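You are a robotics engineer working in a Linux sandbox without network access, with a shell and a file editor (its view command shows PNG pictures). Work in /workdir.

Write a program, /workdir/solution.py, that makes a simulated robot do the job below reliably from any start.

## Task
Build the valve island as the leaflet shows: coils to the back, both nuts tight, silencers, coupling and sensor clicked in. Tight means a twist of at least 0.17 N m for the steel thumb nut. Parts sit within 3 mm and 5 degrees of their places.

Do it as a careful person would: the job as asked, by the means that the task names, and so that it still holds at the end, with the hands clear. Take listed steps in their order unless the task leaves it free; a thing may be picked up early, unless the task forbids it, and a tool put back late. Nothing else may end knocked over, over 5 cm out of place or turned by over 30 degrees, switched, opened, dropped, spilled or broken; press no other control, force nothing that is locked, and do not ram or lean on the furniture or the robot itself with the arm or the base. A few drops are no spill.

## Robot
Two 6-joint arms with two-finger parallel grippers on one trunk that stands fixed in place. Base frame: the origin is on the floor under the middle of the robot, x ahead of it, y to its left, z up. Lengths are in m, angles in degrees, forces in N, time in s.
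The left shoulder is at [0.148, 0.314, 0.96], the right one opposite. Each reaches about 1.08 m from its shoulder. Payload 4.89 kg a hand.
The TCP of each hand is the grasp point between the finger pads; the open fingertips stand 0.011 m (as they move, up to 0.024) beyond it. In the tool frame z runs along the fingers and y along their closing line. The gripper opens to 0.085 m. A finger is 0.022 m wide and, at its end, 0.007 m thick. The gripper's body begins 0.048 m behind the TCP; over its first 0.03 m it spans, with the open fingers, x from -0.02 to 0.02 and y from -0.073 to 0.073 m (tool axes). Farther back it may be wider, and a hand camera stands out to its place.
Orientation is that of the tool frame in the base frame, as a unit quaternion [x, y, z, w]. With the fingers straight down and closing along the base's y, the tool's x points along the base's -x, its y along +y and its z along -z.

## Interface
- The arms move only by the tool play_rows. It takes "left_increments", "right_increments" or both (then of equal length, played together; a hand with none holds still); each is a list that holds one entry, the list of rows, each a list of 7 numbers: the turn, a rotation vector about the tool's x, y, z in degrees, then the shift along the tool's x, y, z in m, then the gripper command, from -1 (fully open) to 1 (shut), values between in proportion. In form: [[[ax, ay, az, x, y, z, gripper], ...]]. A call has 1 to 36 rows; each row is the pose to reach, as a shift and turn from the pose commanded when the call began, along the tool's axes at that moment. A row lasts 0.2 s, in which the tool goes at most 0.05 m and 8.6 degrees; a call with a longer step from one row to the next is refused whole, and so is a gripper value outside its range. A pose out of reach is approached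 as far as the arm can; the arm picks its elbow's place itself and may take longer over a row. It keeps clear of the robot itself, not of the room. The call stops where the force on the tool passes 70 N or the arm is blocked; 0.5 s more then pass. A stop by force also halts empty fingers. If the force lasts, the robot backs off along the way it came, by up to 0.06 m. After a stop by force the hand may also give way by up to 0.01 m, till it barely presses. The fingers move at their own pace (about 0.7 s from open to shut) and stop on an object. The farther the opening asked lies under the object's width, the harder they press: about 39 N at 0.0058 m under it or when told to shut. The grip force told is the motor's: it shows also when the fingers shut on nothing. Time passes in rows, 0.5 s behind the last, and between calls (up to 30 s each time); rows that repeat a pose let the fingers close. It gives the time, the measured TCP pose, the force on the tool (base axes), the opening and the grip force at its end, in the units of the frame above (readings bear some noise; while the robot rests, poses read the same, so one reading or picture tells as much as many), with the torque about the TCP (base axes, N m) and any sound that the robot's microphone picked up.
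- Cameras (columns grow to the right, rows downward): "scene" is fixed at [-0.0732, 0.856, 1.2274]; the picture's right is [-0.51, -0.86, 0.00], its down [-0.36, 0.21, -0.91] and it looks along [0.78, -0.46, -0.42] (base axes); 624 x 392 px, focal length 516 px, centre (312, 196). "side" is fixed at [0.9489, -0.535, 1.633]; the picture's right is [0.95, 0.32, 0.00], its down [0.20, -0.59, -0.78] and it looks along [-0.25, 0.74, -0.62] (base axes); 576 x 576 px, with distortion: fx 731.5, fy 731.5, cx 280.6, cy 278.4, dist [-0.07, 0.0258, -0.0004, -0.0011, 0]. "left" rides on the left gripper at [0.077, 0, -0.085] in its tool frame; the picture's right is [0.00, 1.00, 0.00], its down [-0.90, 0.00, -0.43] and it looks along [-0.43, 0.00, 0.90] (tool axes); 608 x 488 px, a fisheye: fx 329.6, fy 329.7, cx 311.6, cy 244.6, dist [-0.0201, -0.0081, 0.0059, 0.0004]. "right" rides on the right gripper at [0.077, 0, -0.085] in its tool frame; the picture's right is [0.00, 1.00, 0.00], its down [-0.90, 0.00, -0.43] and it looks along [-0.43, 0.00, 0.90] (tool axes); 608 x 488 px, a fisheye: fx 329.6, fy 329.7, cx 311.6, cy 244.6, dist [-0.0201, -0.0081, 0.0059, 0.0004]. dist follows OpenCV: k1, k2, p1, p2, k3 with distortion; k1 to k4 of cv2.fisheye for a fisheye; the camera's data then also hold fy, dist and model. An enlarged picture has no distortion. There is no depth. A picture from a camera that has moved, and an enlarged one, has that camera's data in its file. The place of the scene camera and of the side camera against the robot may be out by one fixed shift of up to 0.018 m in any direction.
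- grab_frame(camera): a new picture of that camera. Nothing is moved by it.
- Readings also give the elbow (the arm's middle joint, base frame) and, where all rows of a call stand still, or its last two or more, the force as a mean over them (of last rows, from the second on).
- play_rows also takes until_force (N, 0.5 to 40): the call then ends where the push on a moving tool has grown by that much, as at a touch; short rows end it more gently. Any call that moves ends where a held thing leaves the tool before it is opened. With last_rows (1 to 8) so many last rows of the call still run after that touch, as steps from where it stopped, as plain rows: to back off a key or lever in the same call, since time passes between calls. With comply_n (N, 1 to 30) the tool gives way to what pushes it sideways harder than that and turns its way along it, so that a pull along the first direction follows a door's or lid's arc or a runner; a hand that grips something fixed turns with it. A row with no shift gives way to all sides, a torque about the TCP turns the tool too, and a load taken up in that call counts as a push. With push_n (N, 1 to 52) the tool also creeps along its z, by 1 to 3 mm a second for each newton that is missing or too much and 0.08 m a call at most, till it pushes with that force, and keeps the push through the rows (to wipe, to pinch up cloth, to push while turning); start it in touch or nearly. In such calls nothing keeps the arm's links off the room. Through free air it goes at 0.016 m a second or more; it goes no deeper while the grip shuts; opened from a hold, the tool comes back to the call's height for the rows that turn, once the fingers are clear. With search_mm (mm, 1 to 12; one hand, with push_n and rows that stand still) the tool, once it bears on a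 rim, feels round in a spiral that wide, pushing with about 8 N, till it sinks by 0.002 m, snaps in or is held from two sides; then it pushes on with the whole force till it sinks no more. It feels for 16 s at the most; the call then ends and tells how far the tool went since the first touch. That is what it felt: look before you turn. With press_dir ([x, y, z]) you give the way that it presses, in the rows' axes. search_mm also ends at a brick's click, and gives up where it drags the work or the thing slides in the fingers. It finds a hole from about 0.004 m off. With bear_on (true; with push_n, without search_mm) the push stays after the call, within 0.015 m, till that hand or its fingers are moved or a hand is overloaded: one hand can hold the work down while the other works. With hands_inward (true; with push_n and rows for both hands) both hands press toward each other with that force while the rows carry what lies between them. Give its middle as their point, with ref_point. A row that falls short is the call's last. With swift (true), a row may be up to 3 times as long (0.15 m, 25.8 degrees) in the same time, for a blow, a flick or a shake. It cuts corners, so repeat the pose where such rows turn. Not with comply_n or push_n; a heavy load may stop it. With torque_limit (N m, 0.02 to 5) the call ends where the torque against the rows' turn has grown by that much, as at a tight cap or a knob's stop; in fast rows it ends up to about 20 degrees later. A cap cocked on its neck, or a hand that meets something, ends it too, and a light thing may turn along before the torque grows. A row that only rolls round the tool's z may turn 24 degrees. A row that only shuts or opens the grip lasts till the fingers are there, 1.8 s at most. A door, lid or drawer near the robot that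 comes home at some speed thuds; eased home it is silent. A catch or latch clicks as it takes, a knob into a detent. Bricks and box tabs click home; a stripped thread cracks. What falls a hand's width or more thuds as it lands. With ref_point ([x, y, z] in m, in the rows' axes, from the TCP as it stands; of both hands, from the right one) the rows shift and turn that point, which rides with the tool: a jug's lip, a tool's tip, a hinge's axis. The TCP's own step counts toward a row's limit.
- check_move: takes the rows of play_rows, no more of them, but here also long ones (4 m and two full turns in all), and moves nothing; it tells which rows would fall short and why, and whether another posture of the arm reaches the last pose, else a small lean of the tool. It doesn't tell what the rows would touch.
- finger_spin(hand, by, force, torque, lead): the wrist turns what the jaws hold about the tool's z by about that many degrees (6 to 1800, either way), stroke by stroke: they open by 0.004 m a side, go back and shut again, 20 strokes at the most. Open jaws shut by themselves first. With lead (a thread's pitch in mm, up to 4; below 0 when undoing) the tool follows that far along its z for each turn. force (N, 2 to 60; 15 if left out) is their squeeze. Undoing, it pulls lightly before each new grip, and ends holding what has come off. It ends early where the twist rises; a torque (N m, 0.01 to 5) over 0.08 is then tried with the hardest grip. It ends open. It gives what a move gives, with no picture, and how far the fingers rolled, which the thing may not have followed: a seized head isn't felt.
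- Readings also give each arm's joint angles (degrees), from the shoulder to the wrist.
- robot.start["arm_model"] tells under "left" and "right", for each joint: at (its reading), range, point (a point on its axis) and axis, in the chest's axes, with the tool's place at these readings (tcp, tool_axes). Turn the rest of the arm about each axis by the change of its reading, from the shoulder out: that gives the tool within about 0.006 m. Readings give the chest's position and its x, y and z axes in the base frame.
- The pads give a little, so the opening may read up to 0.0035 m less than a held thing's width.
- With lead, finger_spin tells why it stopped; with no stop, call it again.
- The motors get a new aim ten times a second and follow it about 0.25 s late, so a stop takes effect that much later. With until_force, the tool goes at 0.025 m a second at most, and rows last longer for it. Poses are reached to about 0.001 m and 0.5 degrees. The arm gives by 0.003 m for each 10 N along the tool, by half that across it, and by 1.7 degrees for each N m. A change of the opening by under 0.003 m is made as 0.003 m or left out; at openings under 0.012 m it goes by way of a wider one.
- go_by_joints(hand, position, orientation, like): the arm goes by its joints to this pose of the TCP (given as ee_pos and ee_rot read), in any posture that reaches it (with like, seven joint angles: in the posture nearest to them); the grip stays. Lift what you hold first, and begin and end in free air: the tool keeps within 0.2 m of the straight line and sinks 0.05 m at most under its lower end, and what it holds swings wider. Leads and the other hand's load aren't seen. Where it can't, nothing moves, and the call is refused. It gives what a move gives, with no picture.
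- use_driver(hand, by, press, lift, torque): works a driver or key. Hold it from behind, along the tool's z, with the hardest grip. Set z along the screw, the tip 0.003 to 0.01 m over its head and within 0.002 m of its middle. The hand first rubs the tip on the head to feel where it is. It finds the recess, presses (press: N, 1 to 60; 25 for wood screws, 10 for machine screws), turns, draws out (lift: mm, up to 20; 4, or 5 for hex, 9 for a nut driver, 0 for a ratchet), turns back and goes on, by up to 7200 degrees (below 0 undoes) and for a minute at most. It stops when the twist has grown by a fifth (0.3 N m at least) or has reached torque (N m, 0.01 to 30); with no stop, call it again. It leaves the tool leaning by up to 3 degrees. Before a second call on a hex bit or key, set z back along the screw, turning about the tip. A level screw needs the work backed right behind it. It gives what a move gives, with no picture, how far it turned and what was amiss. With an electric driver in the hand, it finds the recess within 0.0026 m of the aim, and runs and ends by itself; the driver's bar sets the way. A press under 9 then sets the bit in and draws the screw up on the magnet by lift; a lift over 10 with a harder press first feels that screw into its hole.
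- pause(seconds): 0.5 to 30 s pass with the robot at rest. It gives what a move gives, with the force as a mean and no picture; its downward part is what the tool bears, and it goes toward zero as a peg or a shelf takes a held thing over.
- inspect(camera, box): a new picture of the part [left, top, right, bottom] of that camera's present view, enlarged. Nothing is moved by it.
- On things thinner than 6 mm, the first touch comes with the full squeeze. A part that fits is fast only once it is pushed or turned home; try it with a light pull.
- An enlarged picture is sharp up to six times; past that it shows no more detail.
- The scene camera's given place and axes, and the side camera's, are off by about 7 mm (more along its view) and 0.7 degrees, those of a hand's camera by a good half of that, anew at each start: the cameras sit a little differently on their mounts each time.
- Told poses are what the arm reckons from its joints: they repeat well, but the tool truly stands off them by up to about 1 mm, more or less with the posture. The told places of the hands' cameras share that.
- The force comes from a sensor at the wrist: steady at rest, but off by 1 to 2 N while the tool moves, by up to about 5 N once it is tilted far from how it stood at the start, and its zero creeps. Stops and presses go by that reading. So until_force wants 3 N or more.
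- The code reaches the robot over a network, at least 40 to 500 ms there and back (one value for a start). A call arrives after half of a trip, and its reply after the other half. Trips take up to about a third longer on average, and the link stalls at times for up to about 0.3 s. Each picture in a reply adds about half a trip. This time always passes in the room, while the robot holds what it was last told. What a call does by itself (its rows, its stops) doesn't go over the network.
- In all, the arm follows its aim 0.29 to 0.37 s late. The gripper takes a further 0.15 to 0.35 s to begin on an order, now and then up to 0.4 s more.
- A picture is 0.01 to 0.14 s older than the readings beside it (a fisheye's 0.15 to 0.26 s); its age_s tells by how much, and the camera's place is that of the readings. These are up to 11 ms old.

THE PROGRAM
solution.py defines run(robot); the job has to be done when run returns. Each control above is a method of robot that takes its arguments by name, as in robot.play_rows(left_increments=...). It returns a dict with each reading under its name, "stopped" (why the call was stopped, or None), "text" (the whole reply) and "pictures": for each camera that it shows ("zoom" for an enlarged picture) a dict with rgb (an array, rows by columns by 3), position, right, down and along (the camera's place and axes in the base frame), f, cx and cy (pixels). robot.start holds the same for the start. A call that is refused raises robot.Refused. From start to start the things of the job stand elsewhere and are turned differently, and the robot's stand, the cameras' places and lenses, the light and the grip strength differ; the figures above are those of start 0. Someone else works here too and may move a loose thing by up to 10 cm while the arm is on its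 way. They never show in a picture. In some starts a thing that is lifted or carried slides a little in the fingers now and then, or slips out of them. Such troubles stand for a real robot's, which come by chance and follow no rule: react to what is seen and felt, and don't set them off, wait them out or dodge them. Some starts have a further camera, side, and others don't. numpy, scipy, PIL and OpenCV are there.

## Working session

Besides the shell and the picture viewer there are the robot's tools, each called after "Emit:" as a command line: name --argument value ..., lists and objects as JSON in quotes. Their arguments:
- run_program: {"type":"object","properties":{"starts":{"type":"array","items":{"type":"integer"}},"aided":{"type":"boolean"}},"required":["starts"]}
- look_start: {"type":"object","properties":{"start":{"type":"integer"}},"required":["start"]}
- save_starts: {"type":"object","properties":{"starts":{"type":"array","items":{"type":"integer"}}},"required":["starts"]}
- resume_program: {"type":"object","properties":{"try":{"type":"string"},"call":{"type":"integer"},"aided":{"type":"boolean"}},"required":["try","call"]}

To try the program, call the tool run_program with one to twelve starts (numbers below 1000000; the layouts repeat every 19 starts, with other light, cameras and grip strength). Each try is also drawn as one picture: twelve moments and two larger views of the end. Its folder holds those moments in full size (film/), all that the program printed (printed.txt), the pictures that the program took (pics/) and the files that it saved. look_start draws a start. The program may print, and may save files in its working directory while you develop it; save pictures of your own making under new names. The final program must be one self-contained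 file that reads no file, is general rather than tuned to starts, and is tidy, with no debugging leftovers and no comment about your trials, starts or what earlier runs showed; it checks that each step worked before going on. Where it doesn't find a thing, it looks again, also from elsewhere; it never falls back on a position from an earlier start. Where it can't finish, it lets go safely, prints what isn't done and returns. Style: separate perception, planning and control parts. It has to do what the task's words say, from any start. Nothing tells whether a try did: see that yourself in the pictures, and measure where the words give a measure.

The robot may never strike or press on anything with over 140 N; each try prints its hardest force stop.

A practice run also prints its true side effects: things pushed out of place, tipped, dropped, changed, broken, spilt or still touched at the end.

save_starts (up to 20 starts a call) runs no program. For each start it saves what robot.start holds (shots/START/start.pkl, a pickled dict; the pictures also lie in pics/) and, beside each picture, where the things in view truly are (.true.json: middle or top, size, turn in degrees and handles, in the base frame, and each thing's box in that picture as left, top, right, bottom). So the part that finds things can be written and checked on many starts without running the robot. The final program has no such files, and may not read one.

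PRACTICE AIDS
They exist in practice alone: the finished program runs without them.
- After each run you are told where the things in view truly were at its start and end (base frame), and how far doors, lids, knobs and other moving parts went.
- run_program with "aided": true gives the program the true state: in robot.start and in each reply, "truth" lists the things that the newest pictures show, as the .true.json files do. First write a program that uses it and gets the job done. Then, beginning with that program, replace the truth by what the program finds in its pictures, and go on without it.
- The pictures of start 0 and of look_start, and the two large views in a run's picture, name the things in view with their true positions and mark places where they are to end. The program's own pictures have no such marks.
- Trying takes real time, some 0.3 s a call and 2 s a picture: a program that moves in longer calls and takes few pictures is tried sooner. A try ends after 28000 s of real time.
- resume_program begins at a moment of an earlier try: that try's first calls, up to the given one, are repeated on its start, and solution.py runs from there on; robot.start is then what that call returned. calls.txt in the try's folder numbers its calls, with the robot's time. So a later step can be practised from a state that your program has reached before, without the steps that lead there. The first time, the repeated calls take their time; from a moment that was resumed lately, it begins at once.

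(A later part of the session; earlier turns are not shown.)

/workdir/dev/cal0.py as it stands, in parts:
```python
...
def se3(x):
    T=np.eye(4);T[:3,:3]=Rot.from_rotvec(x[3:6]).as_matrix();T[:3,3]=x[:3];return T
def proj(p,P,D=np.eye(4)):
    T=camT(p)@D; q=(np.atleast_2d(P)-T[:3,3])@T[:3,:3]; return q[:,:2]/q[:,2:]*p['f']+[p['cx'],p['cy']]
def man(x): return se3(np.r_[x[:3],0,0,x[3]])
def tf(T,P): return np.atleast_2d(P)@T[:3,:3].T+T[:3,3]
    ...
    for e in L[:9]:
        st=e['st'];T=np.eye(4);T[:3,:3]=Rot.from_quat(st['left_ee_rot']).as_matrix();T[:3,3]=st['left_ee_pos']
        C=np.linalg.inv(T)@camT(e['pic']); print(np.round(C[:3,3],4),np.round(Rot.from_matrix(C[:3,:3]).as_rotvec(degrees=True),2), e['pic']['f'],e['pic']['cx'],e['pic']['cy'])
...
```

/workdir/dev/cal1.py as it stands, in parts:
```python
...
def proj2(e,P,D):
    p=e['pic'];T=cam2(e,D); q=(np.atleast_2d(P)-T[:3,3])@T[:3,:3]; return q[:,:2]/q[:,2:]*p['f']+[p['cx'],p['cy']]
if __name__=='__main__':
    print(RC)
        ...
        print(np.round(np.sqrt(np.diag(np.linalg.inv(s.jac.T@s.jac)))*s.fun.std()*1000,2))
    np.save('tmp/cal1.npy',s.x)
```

```bash
cd /workdir; head -20 runs/005_start0/printed.txt
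```

```text
-1 0.0851 [0.3881, 0.5812, 0.912] [0.259, 0.941, 0.058, -0.209] None
0 0.0423 [0.3893, 0.5814, 0.9124] [0.259, 0.942, 0.056, -0.205] None
0.4 0.0252 [0.3885, 0.5816, 0.9121] [0.259, 0.941, 0.058, -0.21] None
1 0.0 [0.3885, 0.5817, 0.9122] [0.259, 0.942, 0.057, -0.205] None
-1 0.0851 [0.3804, 0.5604, 0.7306] [-0.1, 0.0, 0.8] stopped in row 20 (left hand): the force on the tool changed by as much as was asked; the commanded pose now lies on the row's line, as far along as the tool got
    [0.3804, 0.5604, 0.7306] [-0.5, -0.1, 0.4]
-0.5 0.0644 [0.3803, 0.5605, 0.7379] [-0.2, 0.1, 0.6] stopped in row 16 (left hand): the force on the tool changed by as much as was asked; the commanded pose now lies on the row's line, as far along as the tool got
    [0.3803, 0.5605, 0.7379] [-0.8, 0.1, 0.3]
0 0.0423 [0.3803, 0.5606, 0.742] [0.2, 0.0, 0.6] stopped in row 14 (left hand): the force on the tool changed by as much as was asked; the commanded pose now lies on the row's line, as far along as the tool got
    [0.3803, 0.5606, 0.742] [0.3, -0.1, 0.1]
0.2 0.0344 [0.3797, 0.5602, 0.743] [-0.2, 0.1, 0.7] stopped in row 14 (left hand): the force on the tool changed by as much as was asked; the commanded pose now lies on the row's line, as far along as the tool got
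    [0.3797, 0.5601, 0.743] [-0.4, -0.2, 0.4]
0.4 0.0252 [0.3802, 0.5601, 0.7438] [0.8, -0.3, 0.9] stopped in row 13 (left hand): the force on the tool changed by as much as was asked; the commanded pose now lies on the row's line, as far along as the tool got
    [0.3802, 0.5602, 0.7438] [0.3, -0.2, 0.4]
0.7 0.0123 [0.3802, 0.5604, 0.7442] [0.1, -0.5, 0.7] stopped in row 13 (left hand): the force on the tool changed by as much as was asked; the commanded pose now lies on the row's line, as far along as the tool got
    [0.3802, 0.5604, 0.7442] [-0.4, -0.6, 0.1]
1 0.0 [0.3798, 0.5601, 0.7439] [0.4, 0.0, 0.2] stopped in row 13 (left hand): the force on the tool changed by as much as was asked; the commanded pose now lies on the row's line, as far along as the tool got
    [0.3798, 0.5601, 0.7439] [0.0, -0.2, 0.1]
time_s: 79.5
left_ee_pos: [0.3798, 0.5601, 0.7439]
```

```bash
cd /workdir && cat > dev/grip0.py <<'E'
import sys; sys.path.insert(0,'dev')
from cal0 import *
L=pickle.load(open('runs/005_start0/log.pkl','rb'))
ims=[]
for e in L:
    if e['tag']!='g': continue
    st=e['st'];T=np.eye(4);T[:3,:3]=Rot.from_quat(st['left_ee_rot']).as_matrix();T[:3,3]=st['left_ee_pos']
    last=e is L[-1]
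    a,b=np.meshgrid(np.arange(-110,130 if last else 110,0.4)/1000,np.arange(-200 if last else -130,40,0.4)/1000)
    P=np.c_[(a.ravel(),0*a.ravel()) if last else (0*a.ravel(),a.ravel())+()][:, :2] if False else None
    P=np.c_[a.ravel(),0*a.ravel(),b.ravel()] if last else np.c_[0*a.ravel(),a.ravel(),b.ravel()]
    uv=proj(e['pic'],tf(T,P)).reshape(*a.shape,2).astype(np.float32)
    im=cv2.remap(e['pic']['rgb'],uv[...,0],uv[...,1],cv2.INTER_LINEAR)[...,::-1]
    im=(255*(im/255.)**0.55).astype(np.uint8).copy()
    for v in range(-100,130,20):
        x=int((v+110)/0.4); cv2.line(im,(x,0),(x,999),(0,255,255) if v==0 else (0,160,160),1); cv2.putText(im,str(v),(x+1,10),0,0.35,(0,0,255))
    for v in range(-200,40,20):
        y=int((v+(200 if last else 130))/0.4); cv2.line(im,(0,y),(999,y),(0,255,255) if v==0 else (0,160,160),1); cv2.putText(im,str(v),(0,y-2),0,0.35,(0,0,255))
    ims.append(im)
A=np.vstack([np.hstack(ims[:2]),np.hstack(ims[2:4])]);B=cv2.copyMakeBorder(ims[4],0,A.shape[0]-ims[4].shape[0],0,0,0)
cv2.imwrite('tmp/a.png',np.hstack([A,B]))
E
python3 dev/grip0.py
```

```text
(no output)
```

View /workdir/tmp/a.png

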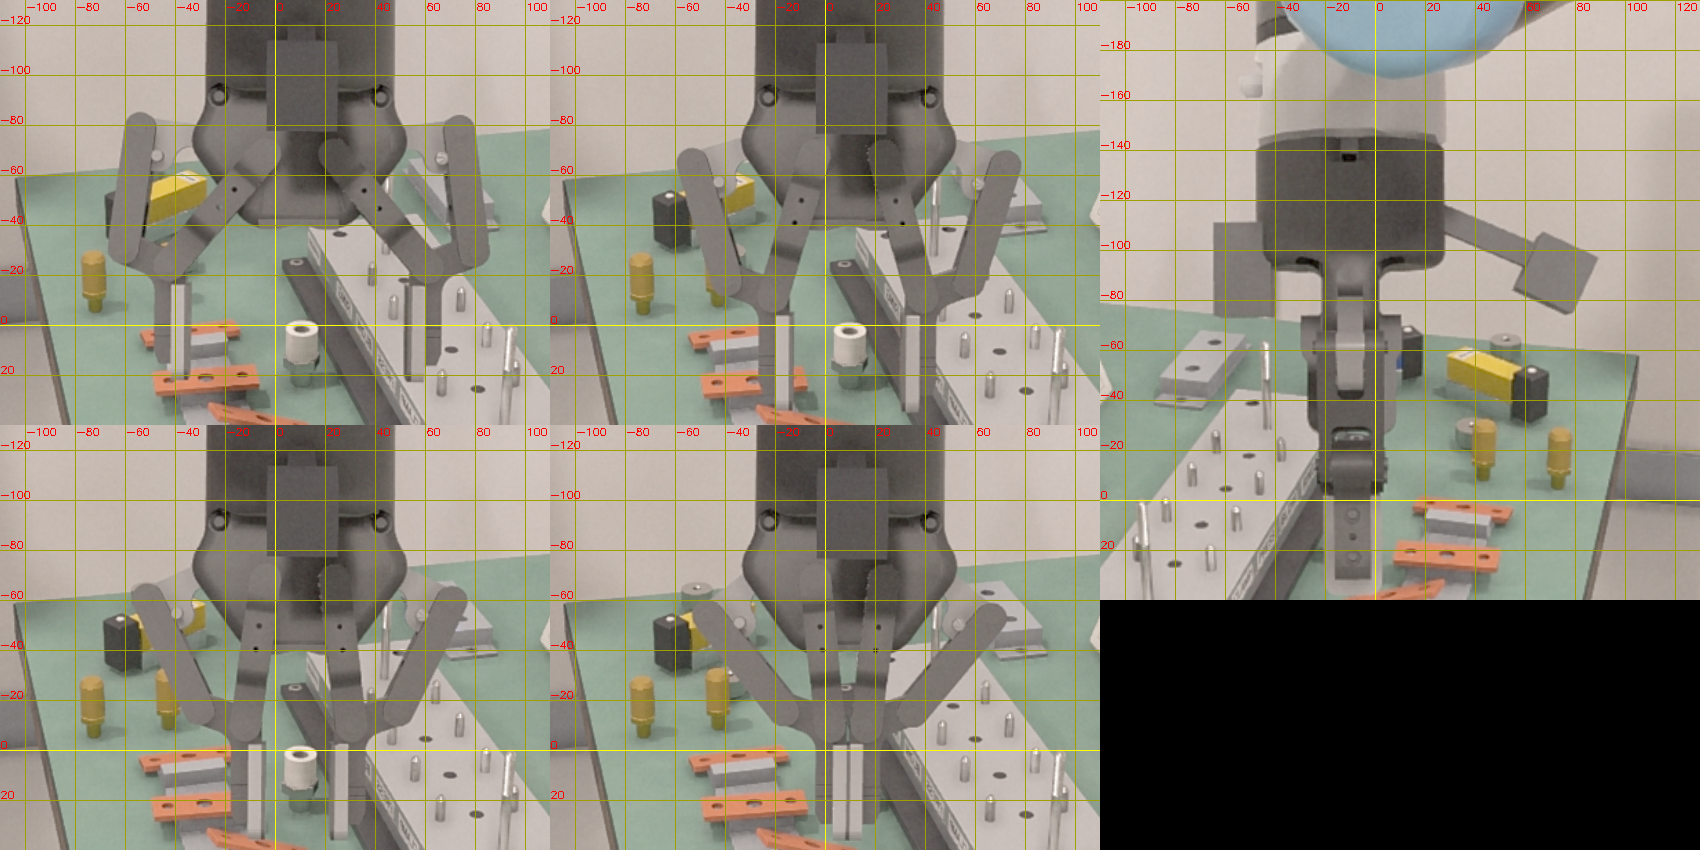

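```bash
cd /workdir && cat > dev/geo0.py <<'E'
import sys; sys.path.insert(0,'dev')
from cal1 import *
x=np.load('tmp/cal1.npy');D=se3(x[:6]);M=man(x[6:10])
def rect(e,T,u,v,ur,vr,res,grid,gam=0.7):
    a,b=np.meshgrid(np.arange(ur[0],ur[1],res)/1000,np.arange(vr[1],vr[0],-res)/1000)
    P=a.reshape(-1,1)*np.array(u)+b.reshape(-1,1)*np.array(v)
    uv=proj2(e,tf(T,P),D).reshape(*a.shape,2).astype(np.float32)
    im=cv2.remap(e['pic']['rgb'],uv[...,0],uv[...,1],cv2.INTER_CUBIC)[...,::-1]
    im=(255*(im/255.)**gam).astype(np.uint8).copy(); o=im.copy()
    for k in range(-600,600,grid):
        X=int(round((k-ur[0])/res)); Y=int(round((vr[1]-k)/res))
        cv2.line(o,(X,0),(X,9999),(255,0,255),1); cv2.line(o,(0,Y),(9999,Y),(255,0,255),1)
        if k%(2*grid)==0: cv2.putText(im,str(k),(X+1,10),0,0.35,(0,255,255)); cv2.putText(im,str(k),(0,Y-2),0,0.35,(0,255,255))
    return cv2.addWeighted(im,0.75,o,0.25,0)
def up(z,x=0,y=0): return M@se3(np.array([x,y,z,0,0,0])/1000)
if __name__=='__main__':
    a=rect(L[0],up(0),[1,0,0],[0,1,0],(-180,180),(-55,55),0.2,10)
    b=rect(L[0],up(-26),[1,0,0],[0,1,0],(-180,180),(-70,70),0.2,10)
    c=rect(L[2],up(0),[1,0,0],[0,0,1],(-180,180),(-10,80),0.2,10)
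    cv2.imwrite('tmp/a.png',np.vstack([a,b,c]))
E
python3 dev/geo0.py
```

```text
(no output)
```

View /workdir/tmp/a.png

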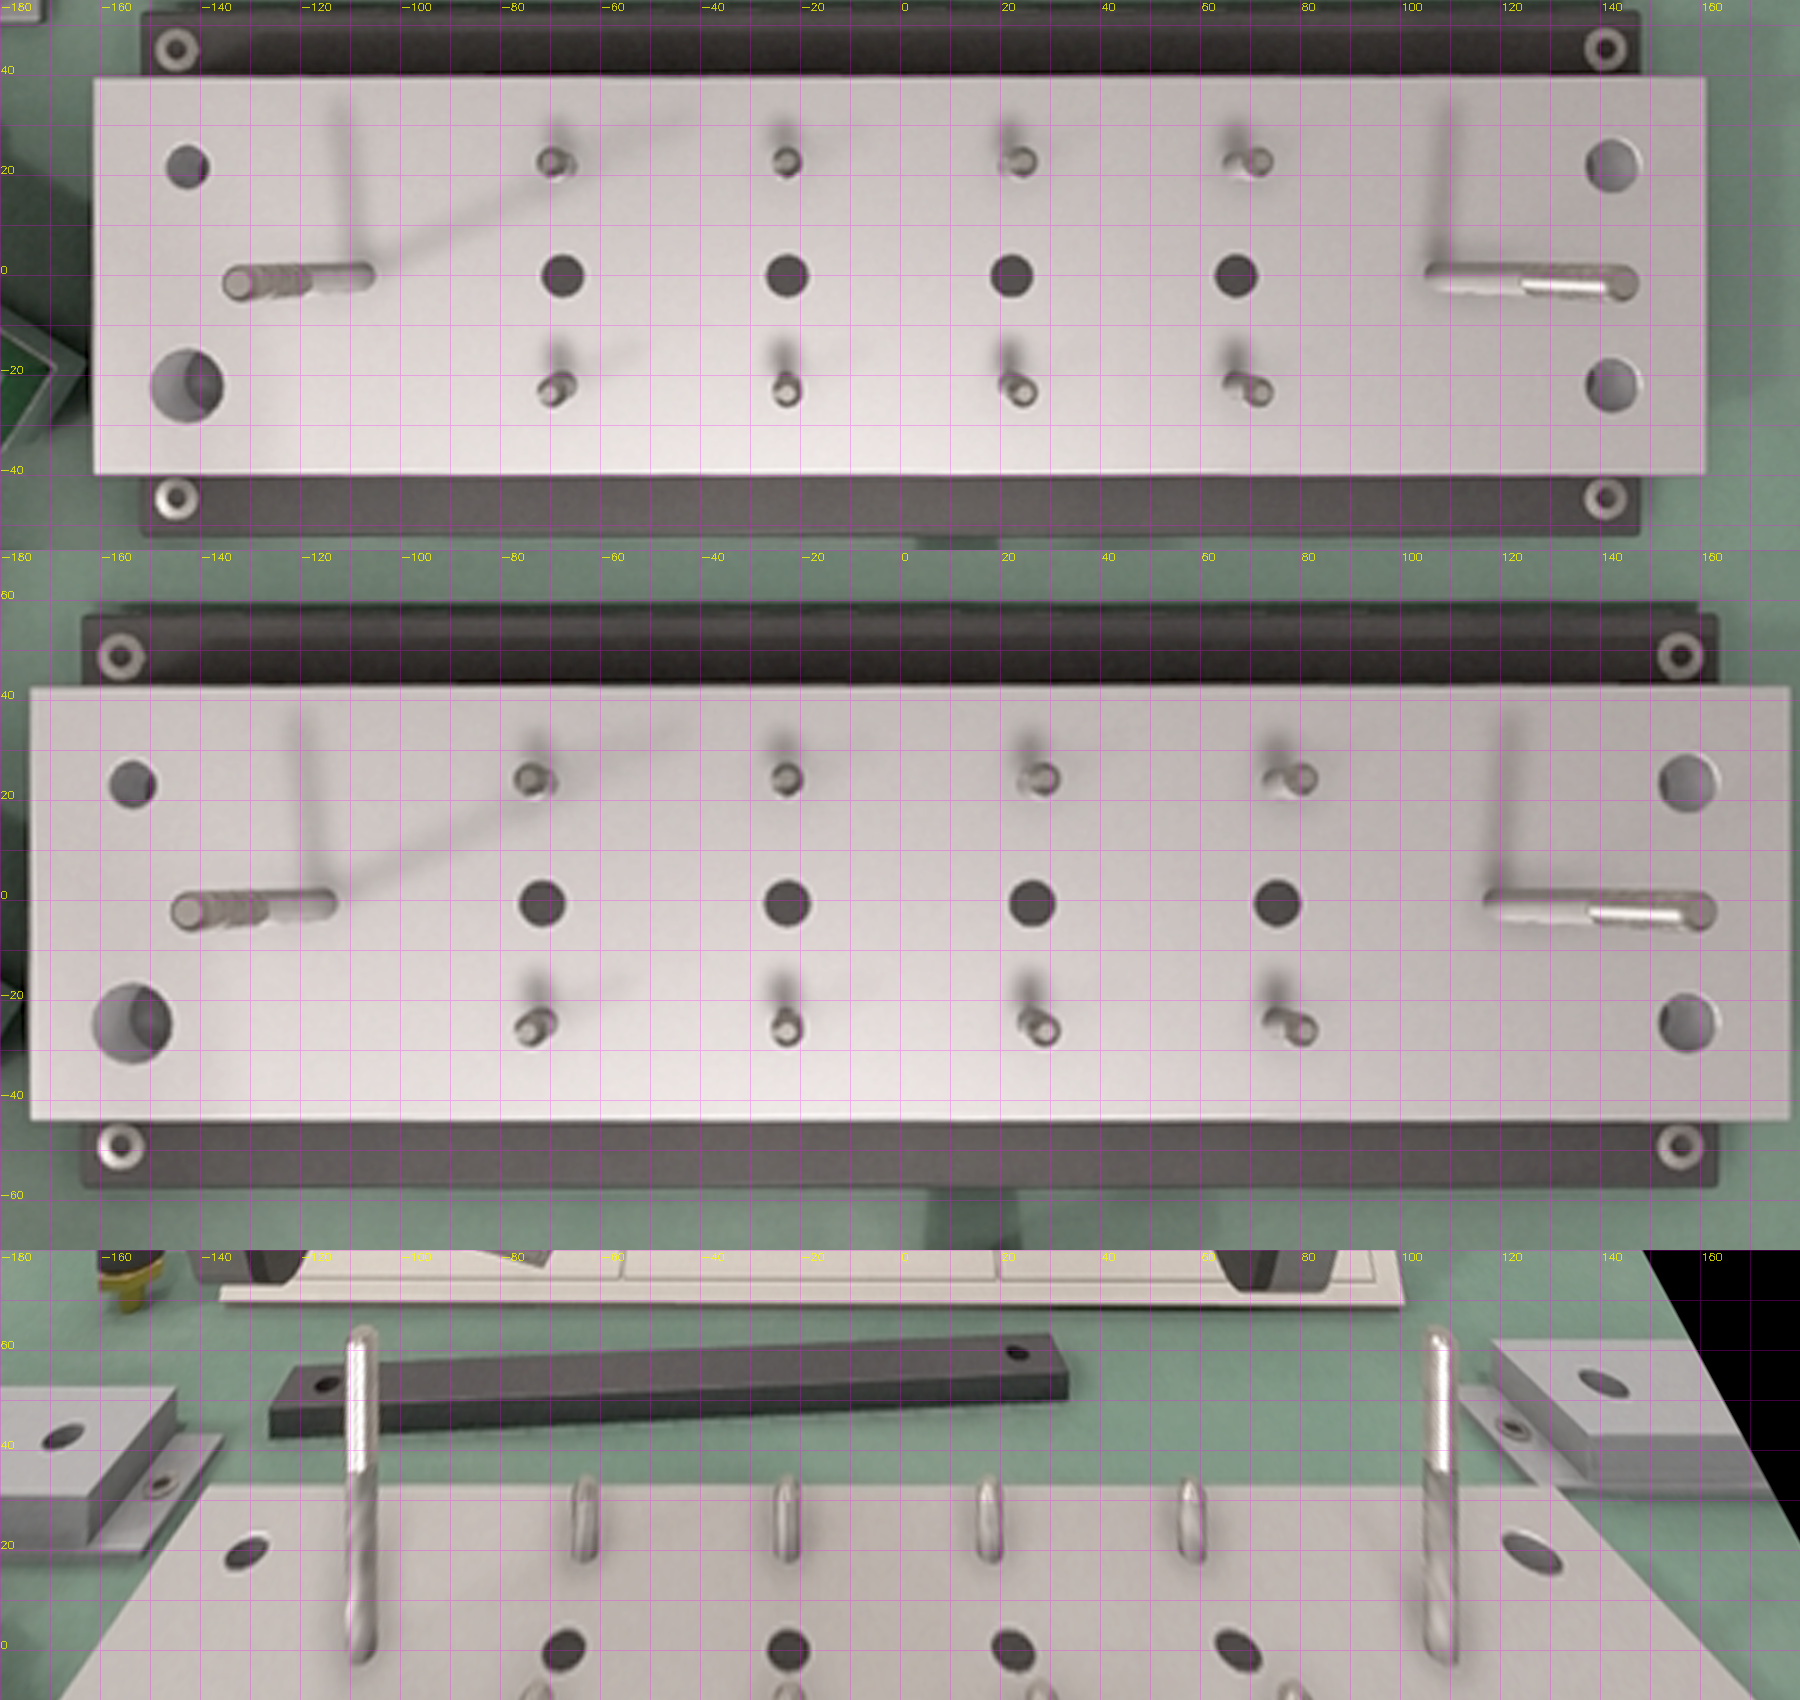

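```bash
cd /workdir && cat > dev/geo1.py <<'E'
import sys; sys.path.insert(0,'dev')
from geo0 import *
def fr(x,y,z,yaw): return se3(np.array([x,y,z,0,0,np.radians(yaw)]))
row=[]
for i,p in ((13,(0.613,0.799)),(16,(0.638,0.438)),(19,(0.643,0.276)),(22,(0.832,0.184))):
    row.append(rect(L[i],fr(*p,0.72,-45),[1,0,0],[0,0,1],(-18,18),(-10,56),0.08,2,0.55))
A=np.hstack(row); row=[]
for i,p,h in ((12,(0.613,0.799),.044),(15,(0.638,0.438),.038),(18,(0.643,0.276),.042),(21,(0.832,0.184),.016)):
    row.append(rect(L[i],fr(*p,0.72+h,-45),[1,0,0],[0,1,0],(-18,18),(-16,16),0.08,2,0.55))
cv2.imwrite('tmp/a.png',np.vstack([A,np.hstack(row)]))
V=fr(0.436,0.638,0.72,-144)
a=rect(L[9],V@fr(0,0,0.036,0),[0,1,0],[-1,0,0],(-46,46),(-16,16),0.1,2)
b=rect(L[10],V@fr(0.011,0,0,0),[0,1,0],[0,0,1],(-46,46),(-4,46),0.1,2,0.5)
G=fr(0.491,0.506,0.724,-45)
c=rect(L[24],G,[0,1,0],[-1,0,0],(-46,46),(-16,16),0.1,2)
B=fr(0.725,0.627,0.730,-41)
d=rect(L[5],B,[1,0,0],[0,1,0],(-130,-38),(-16,16),0.1,2,0.5)
e=rect(L[5],B,[1,0,0],[0,1,0],(38,130),(-16,16),0.1,2,0.5)
f=np.zeros((180,920,3),np.uint8)
cv2.imwrite('tmp/b.png',np.hstack([np.vstack([a,b,f[:140]]),np.vstack([c,d,e])]))
E
python3 dev/geo1.py
```

```text
(no output)
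```

View /workdir/tmp/a.png

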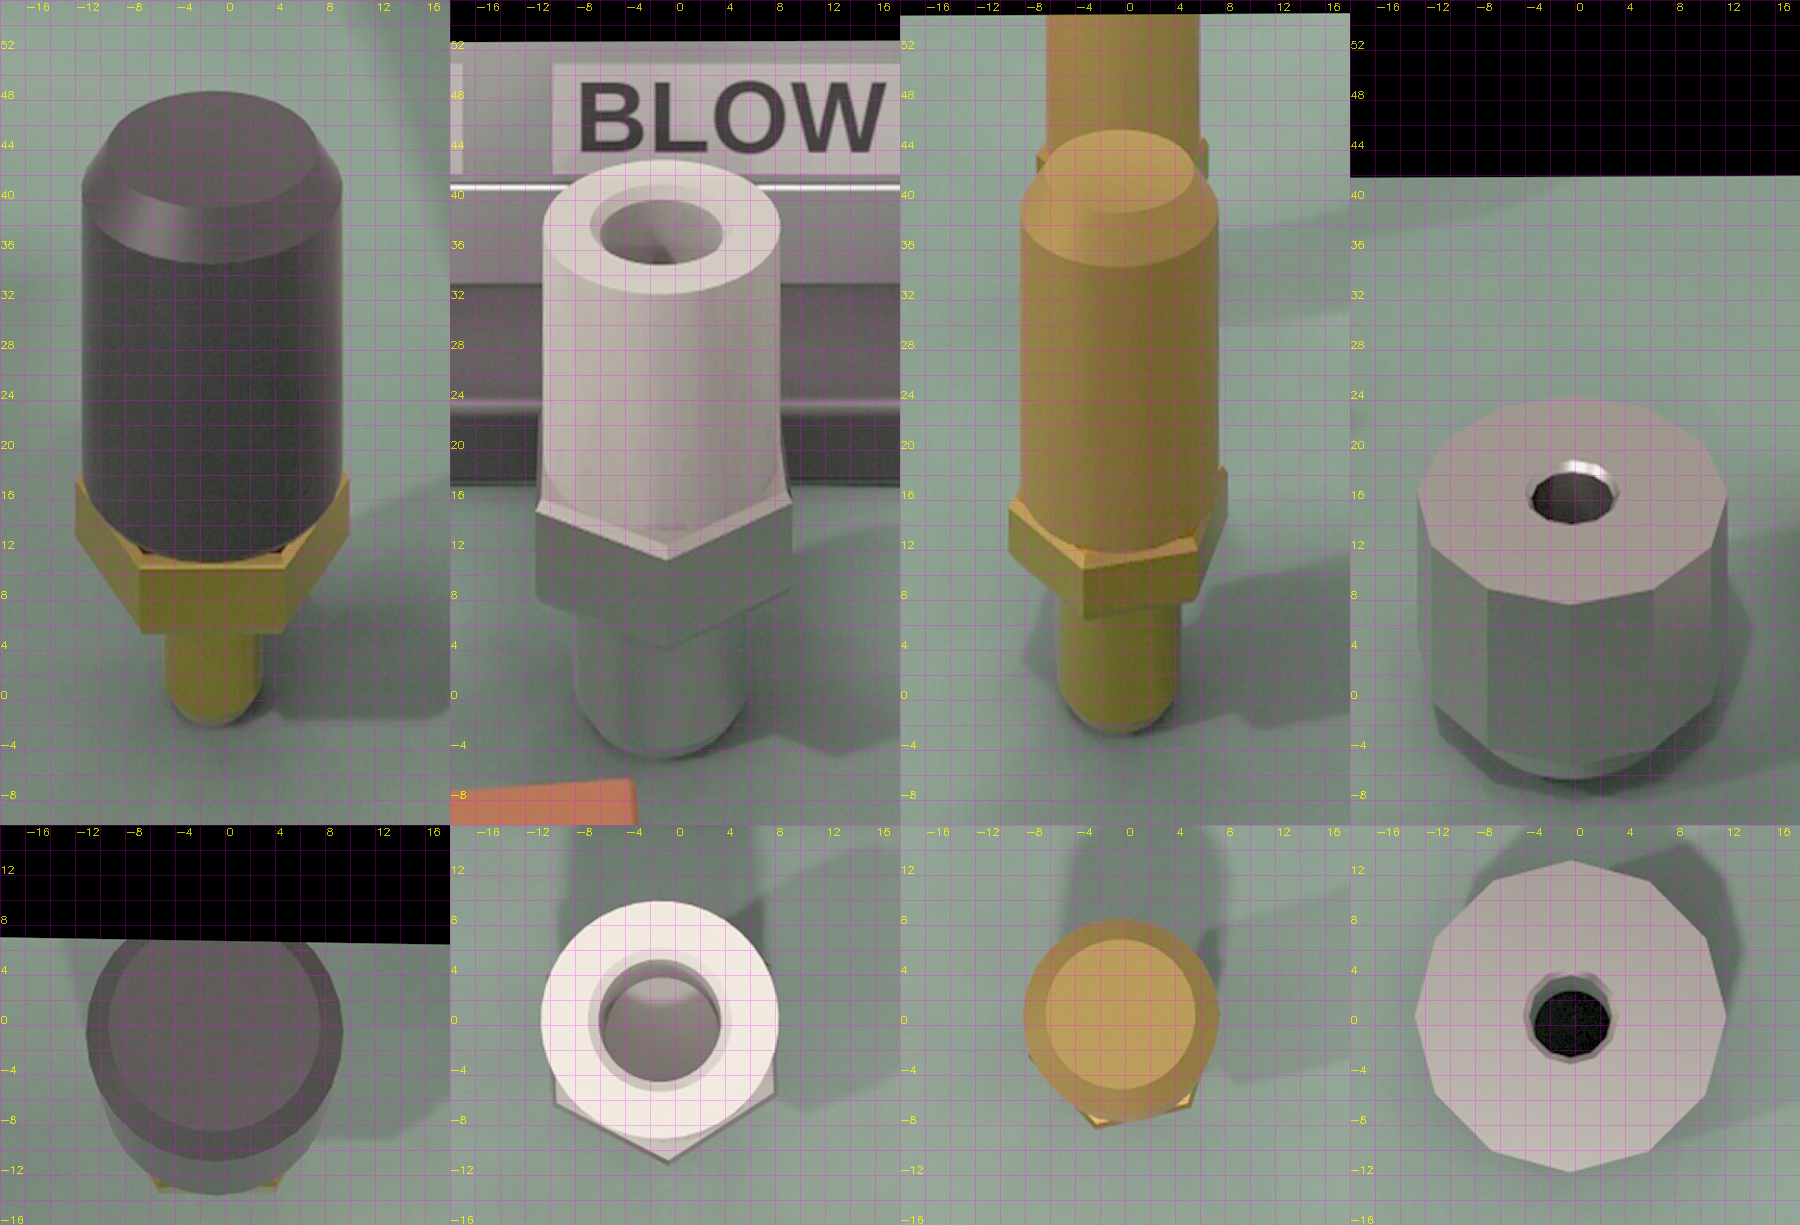

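View /workdir/tmp/b.png

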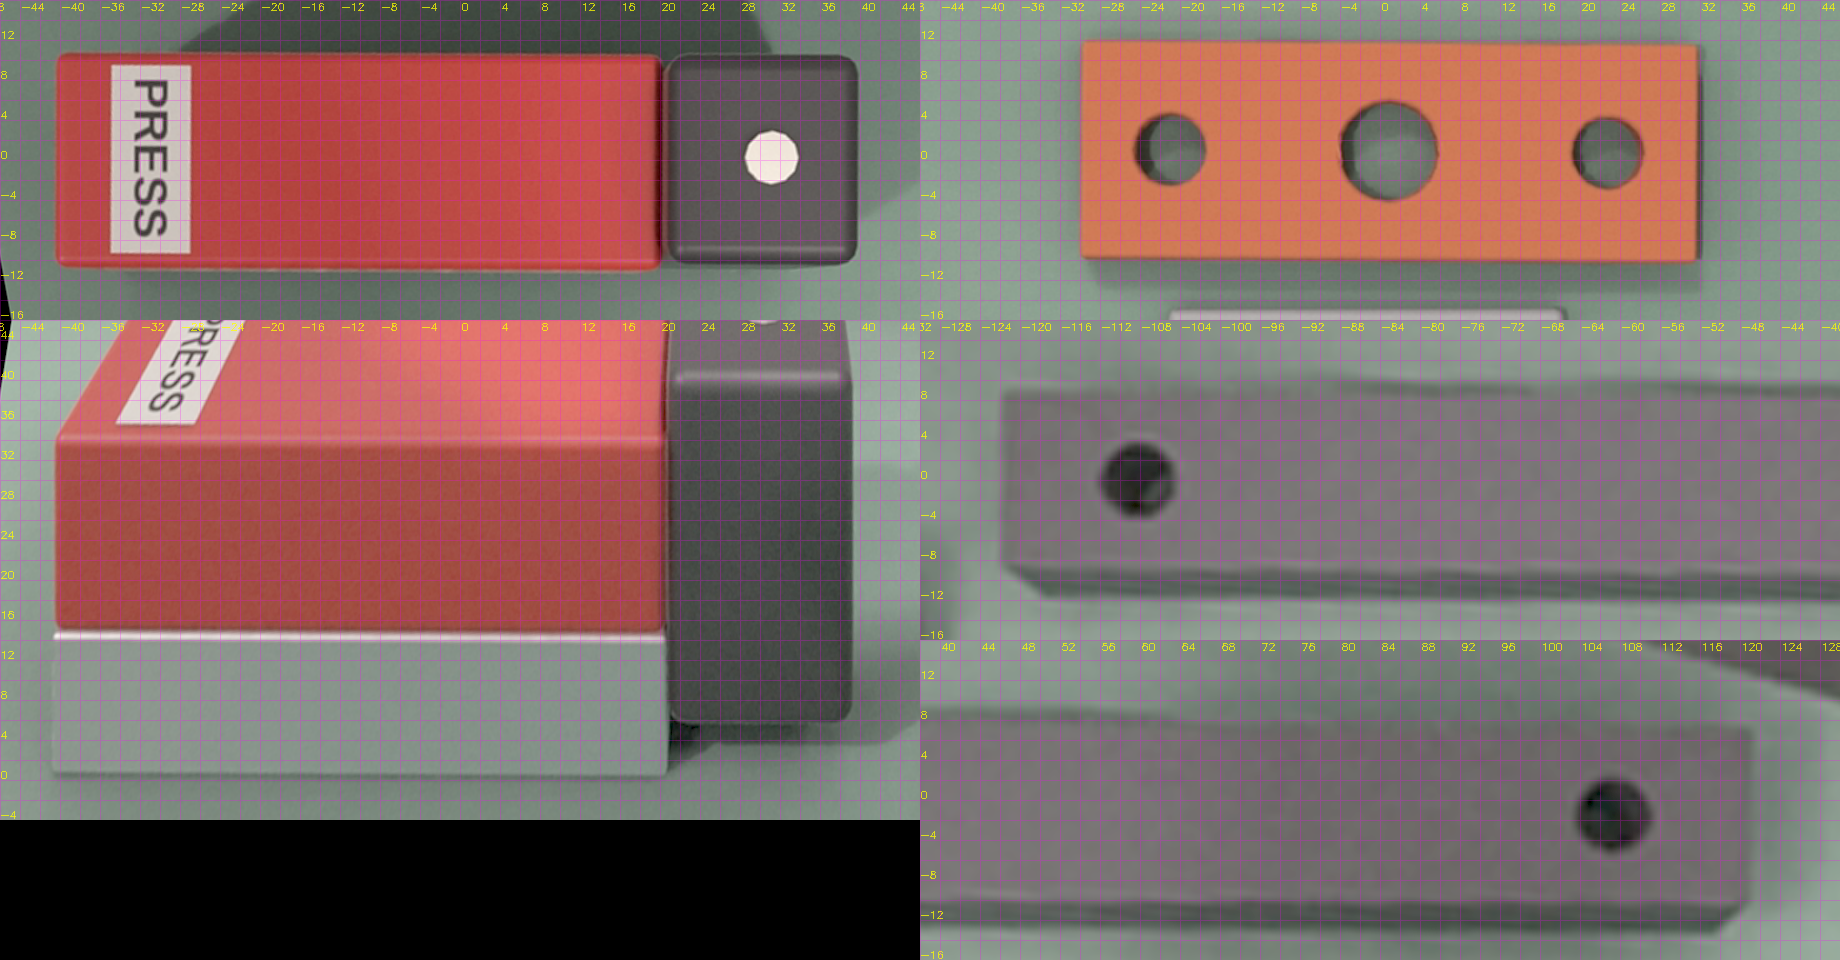

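```bash
cd /workdir && cat > dev/geo2.py <<'E'
import sys; sys.path.insert(0,'dev')
from geo0 import *
a=rect(L[0],up(-20),[1,0,0],[0,1,0],(-115,115),(-175,-100),0.25,5)
b=rect(L[0],up(-31),[1,0,0],[0,1,0],(-115,115),(-175,-100),0.25,5)
c=rect(L[7],up(-18),[1,0,0],[0,1,0],(-305,-170),(35,110),0.25,5)
d=rect(L[4],up(-18),[1,0,0],[0,1,0],(170,305),(35,110),0.25,5)
e=rect(L[7],up(-31),[1,0,0],[0,1,0],(-305,-170),(35,110),0.25,5)
f=rect(L[4],up(-31),[1,0,0],[0,1,0],(170,305),(35,110),0.25,5)
cv2.imwrite('tmp/a.png',np.vstack([np.hstack([a,c,d]),np.hstack([b,e,f])]))
# leaflet corners from the oblique pictures
import json
for n in ('008_left',):
    pass
E
python3 dev/geo2.py; python3 - <<'E'
import cv2,numpy as np,pickle
ims=[]
for s in range(19):
    d=pickle.load(open(f'/workdir/shots/{s}/start.pkl','rb')); p=d['pictures']['scene']
    sh=-0.1 if s in (4,5,7) else 0
    o=np.array([0.6845,0.5083,0.72]); ex=np.array([1,-1,0])/2**.5; ey=np.array([1,1,0])/2**.5
    up=np.array([0,0,1])*np.cos(.4)+ey*np.sin(.4)
    a,b=np.meshgrid(np.arange(-.26,.26,.0013),np.arange(.33,-.01,-.0013))
    P=o+ey*(0.165+sh)+a[...,None]*ex+b[...,None]*up-p['position']
    u=P@p['right']/(P@p['along'])*p['f']+p['cx'];v=P@p['down']/(P@p['along'])*p['f']+p['cy']
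    im=cv2.remap(p['rgb'],u.astype('f'),v.astype('f'),cv2.INTER_CUBIC)[...,::-1].astype(float); im=np.clip(im/np.median(im[80:200,120:280],axis=(0,1))*200,0,255).astype(np.uint8).copy(); cv2.putText(im,str(s),(5,20),0,.7,(0,0,255),2);ims.append(im)
ims.append(ims[0]*0)
cv2.imwrite('/workdir/tmp/b.png',np.vstack([np.hstack(ims[i*5:i*5+5]) for i in range(4)]))
E
```

```text
(no output)
```

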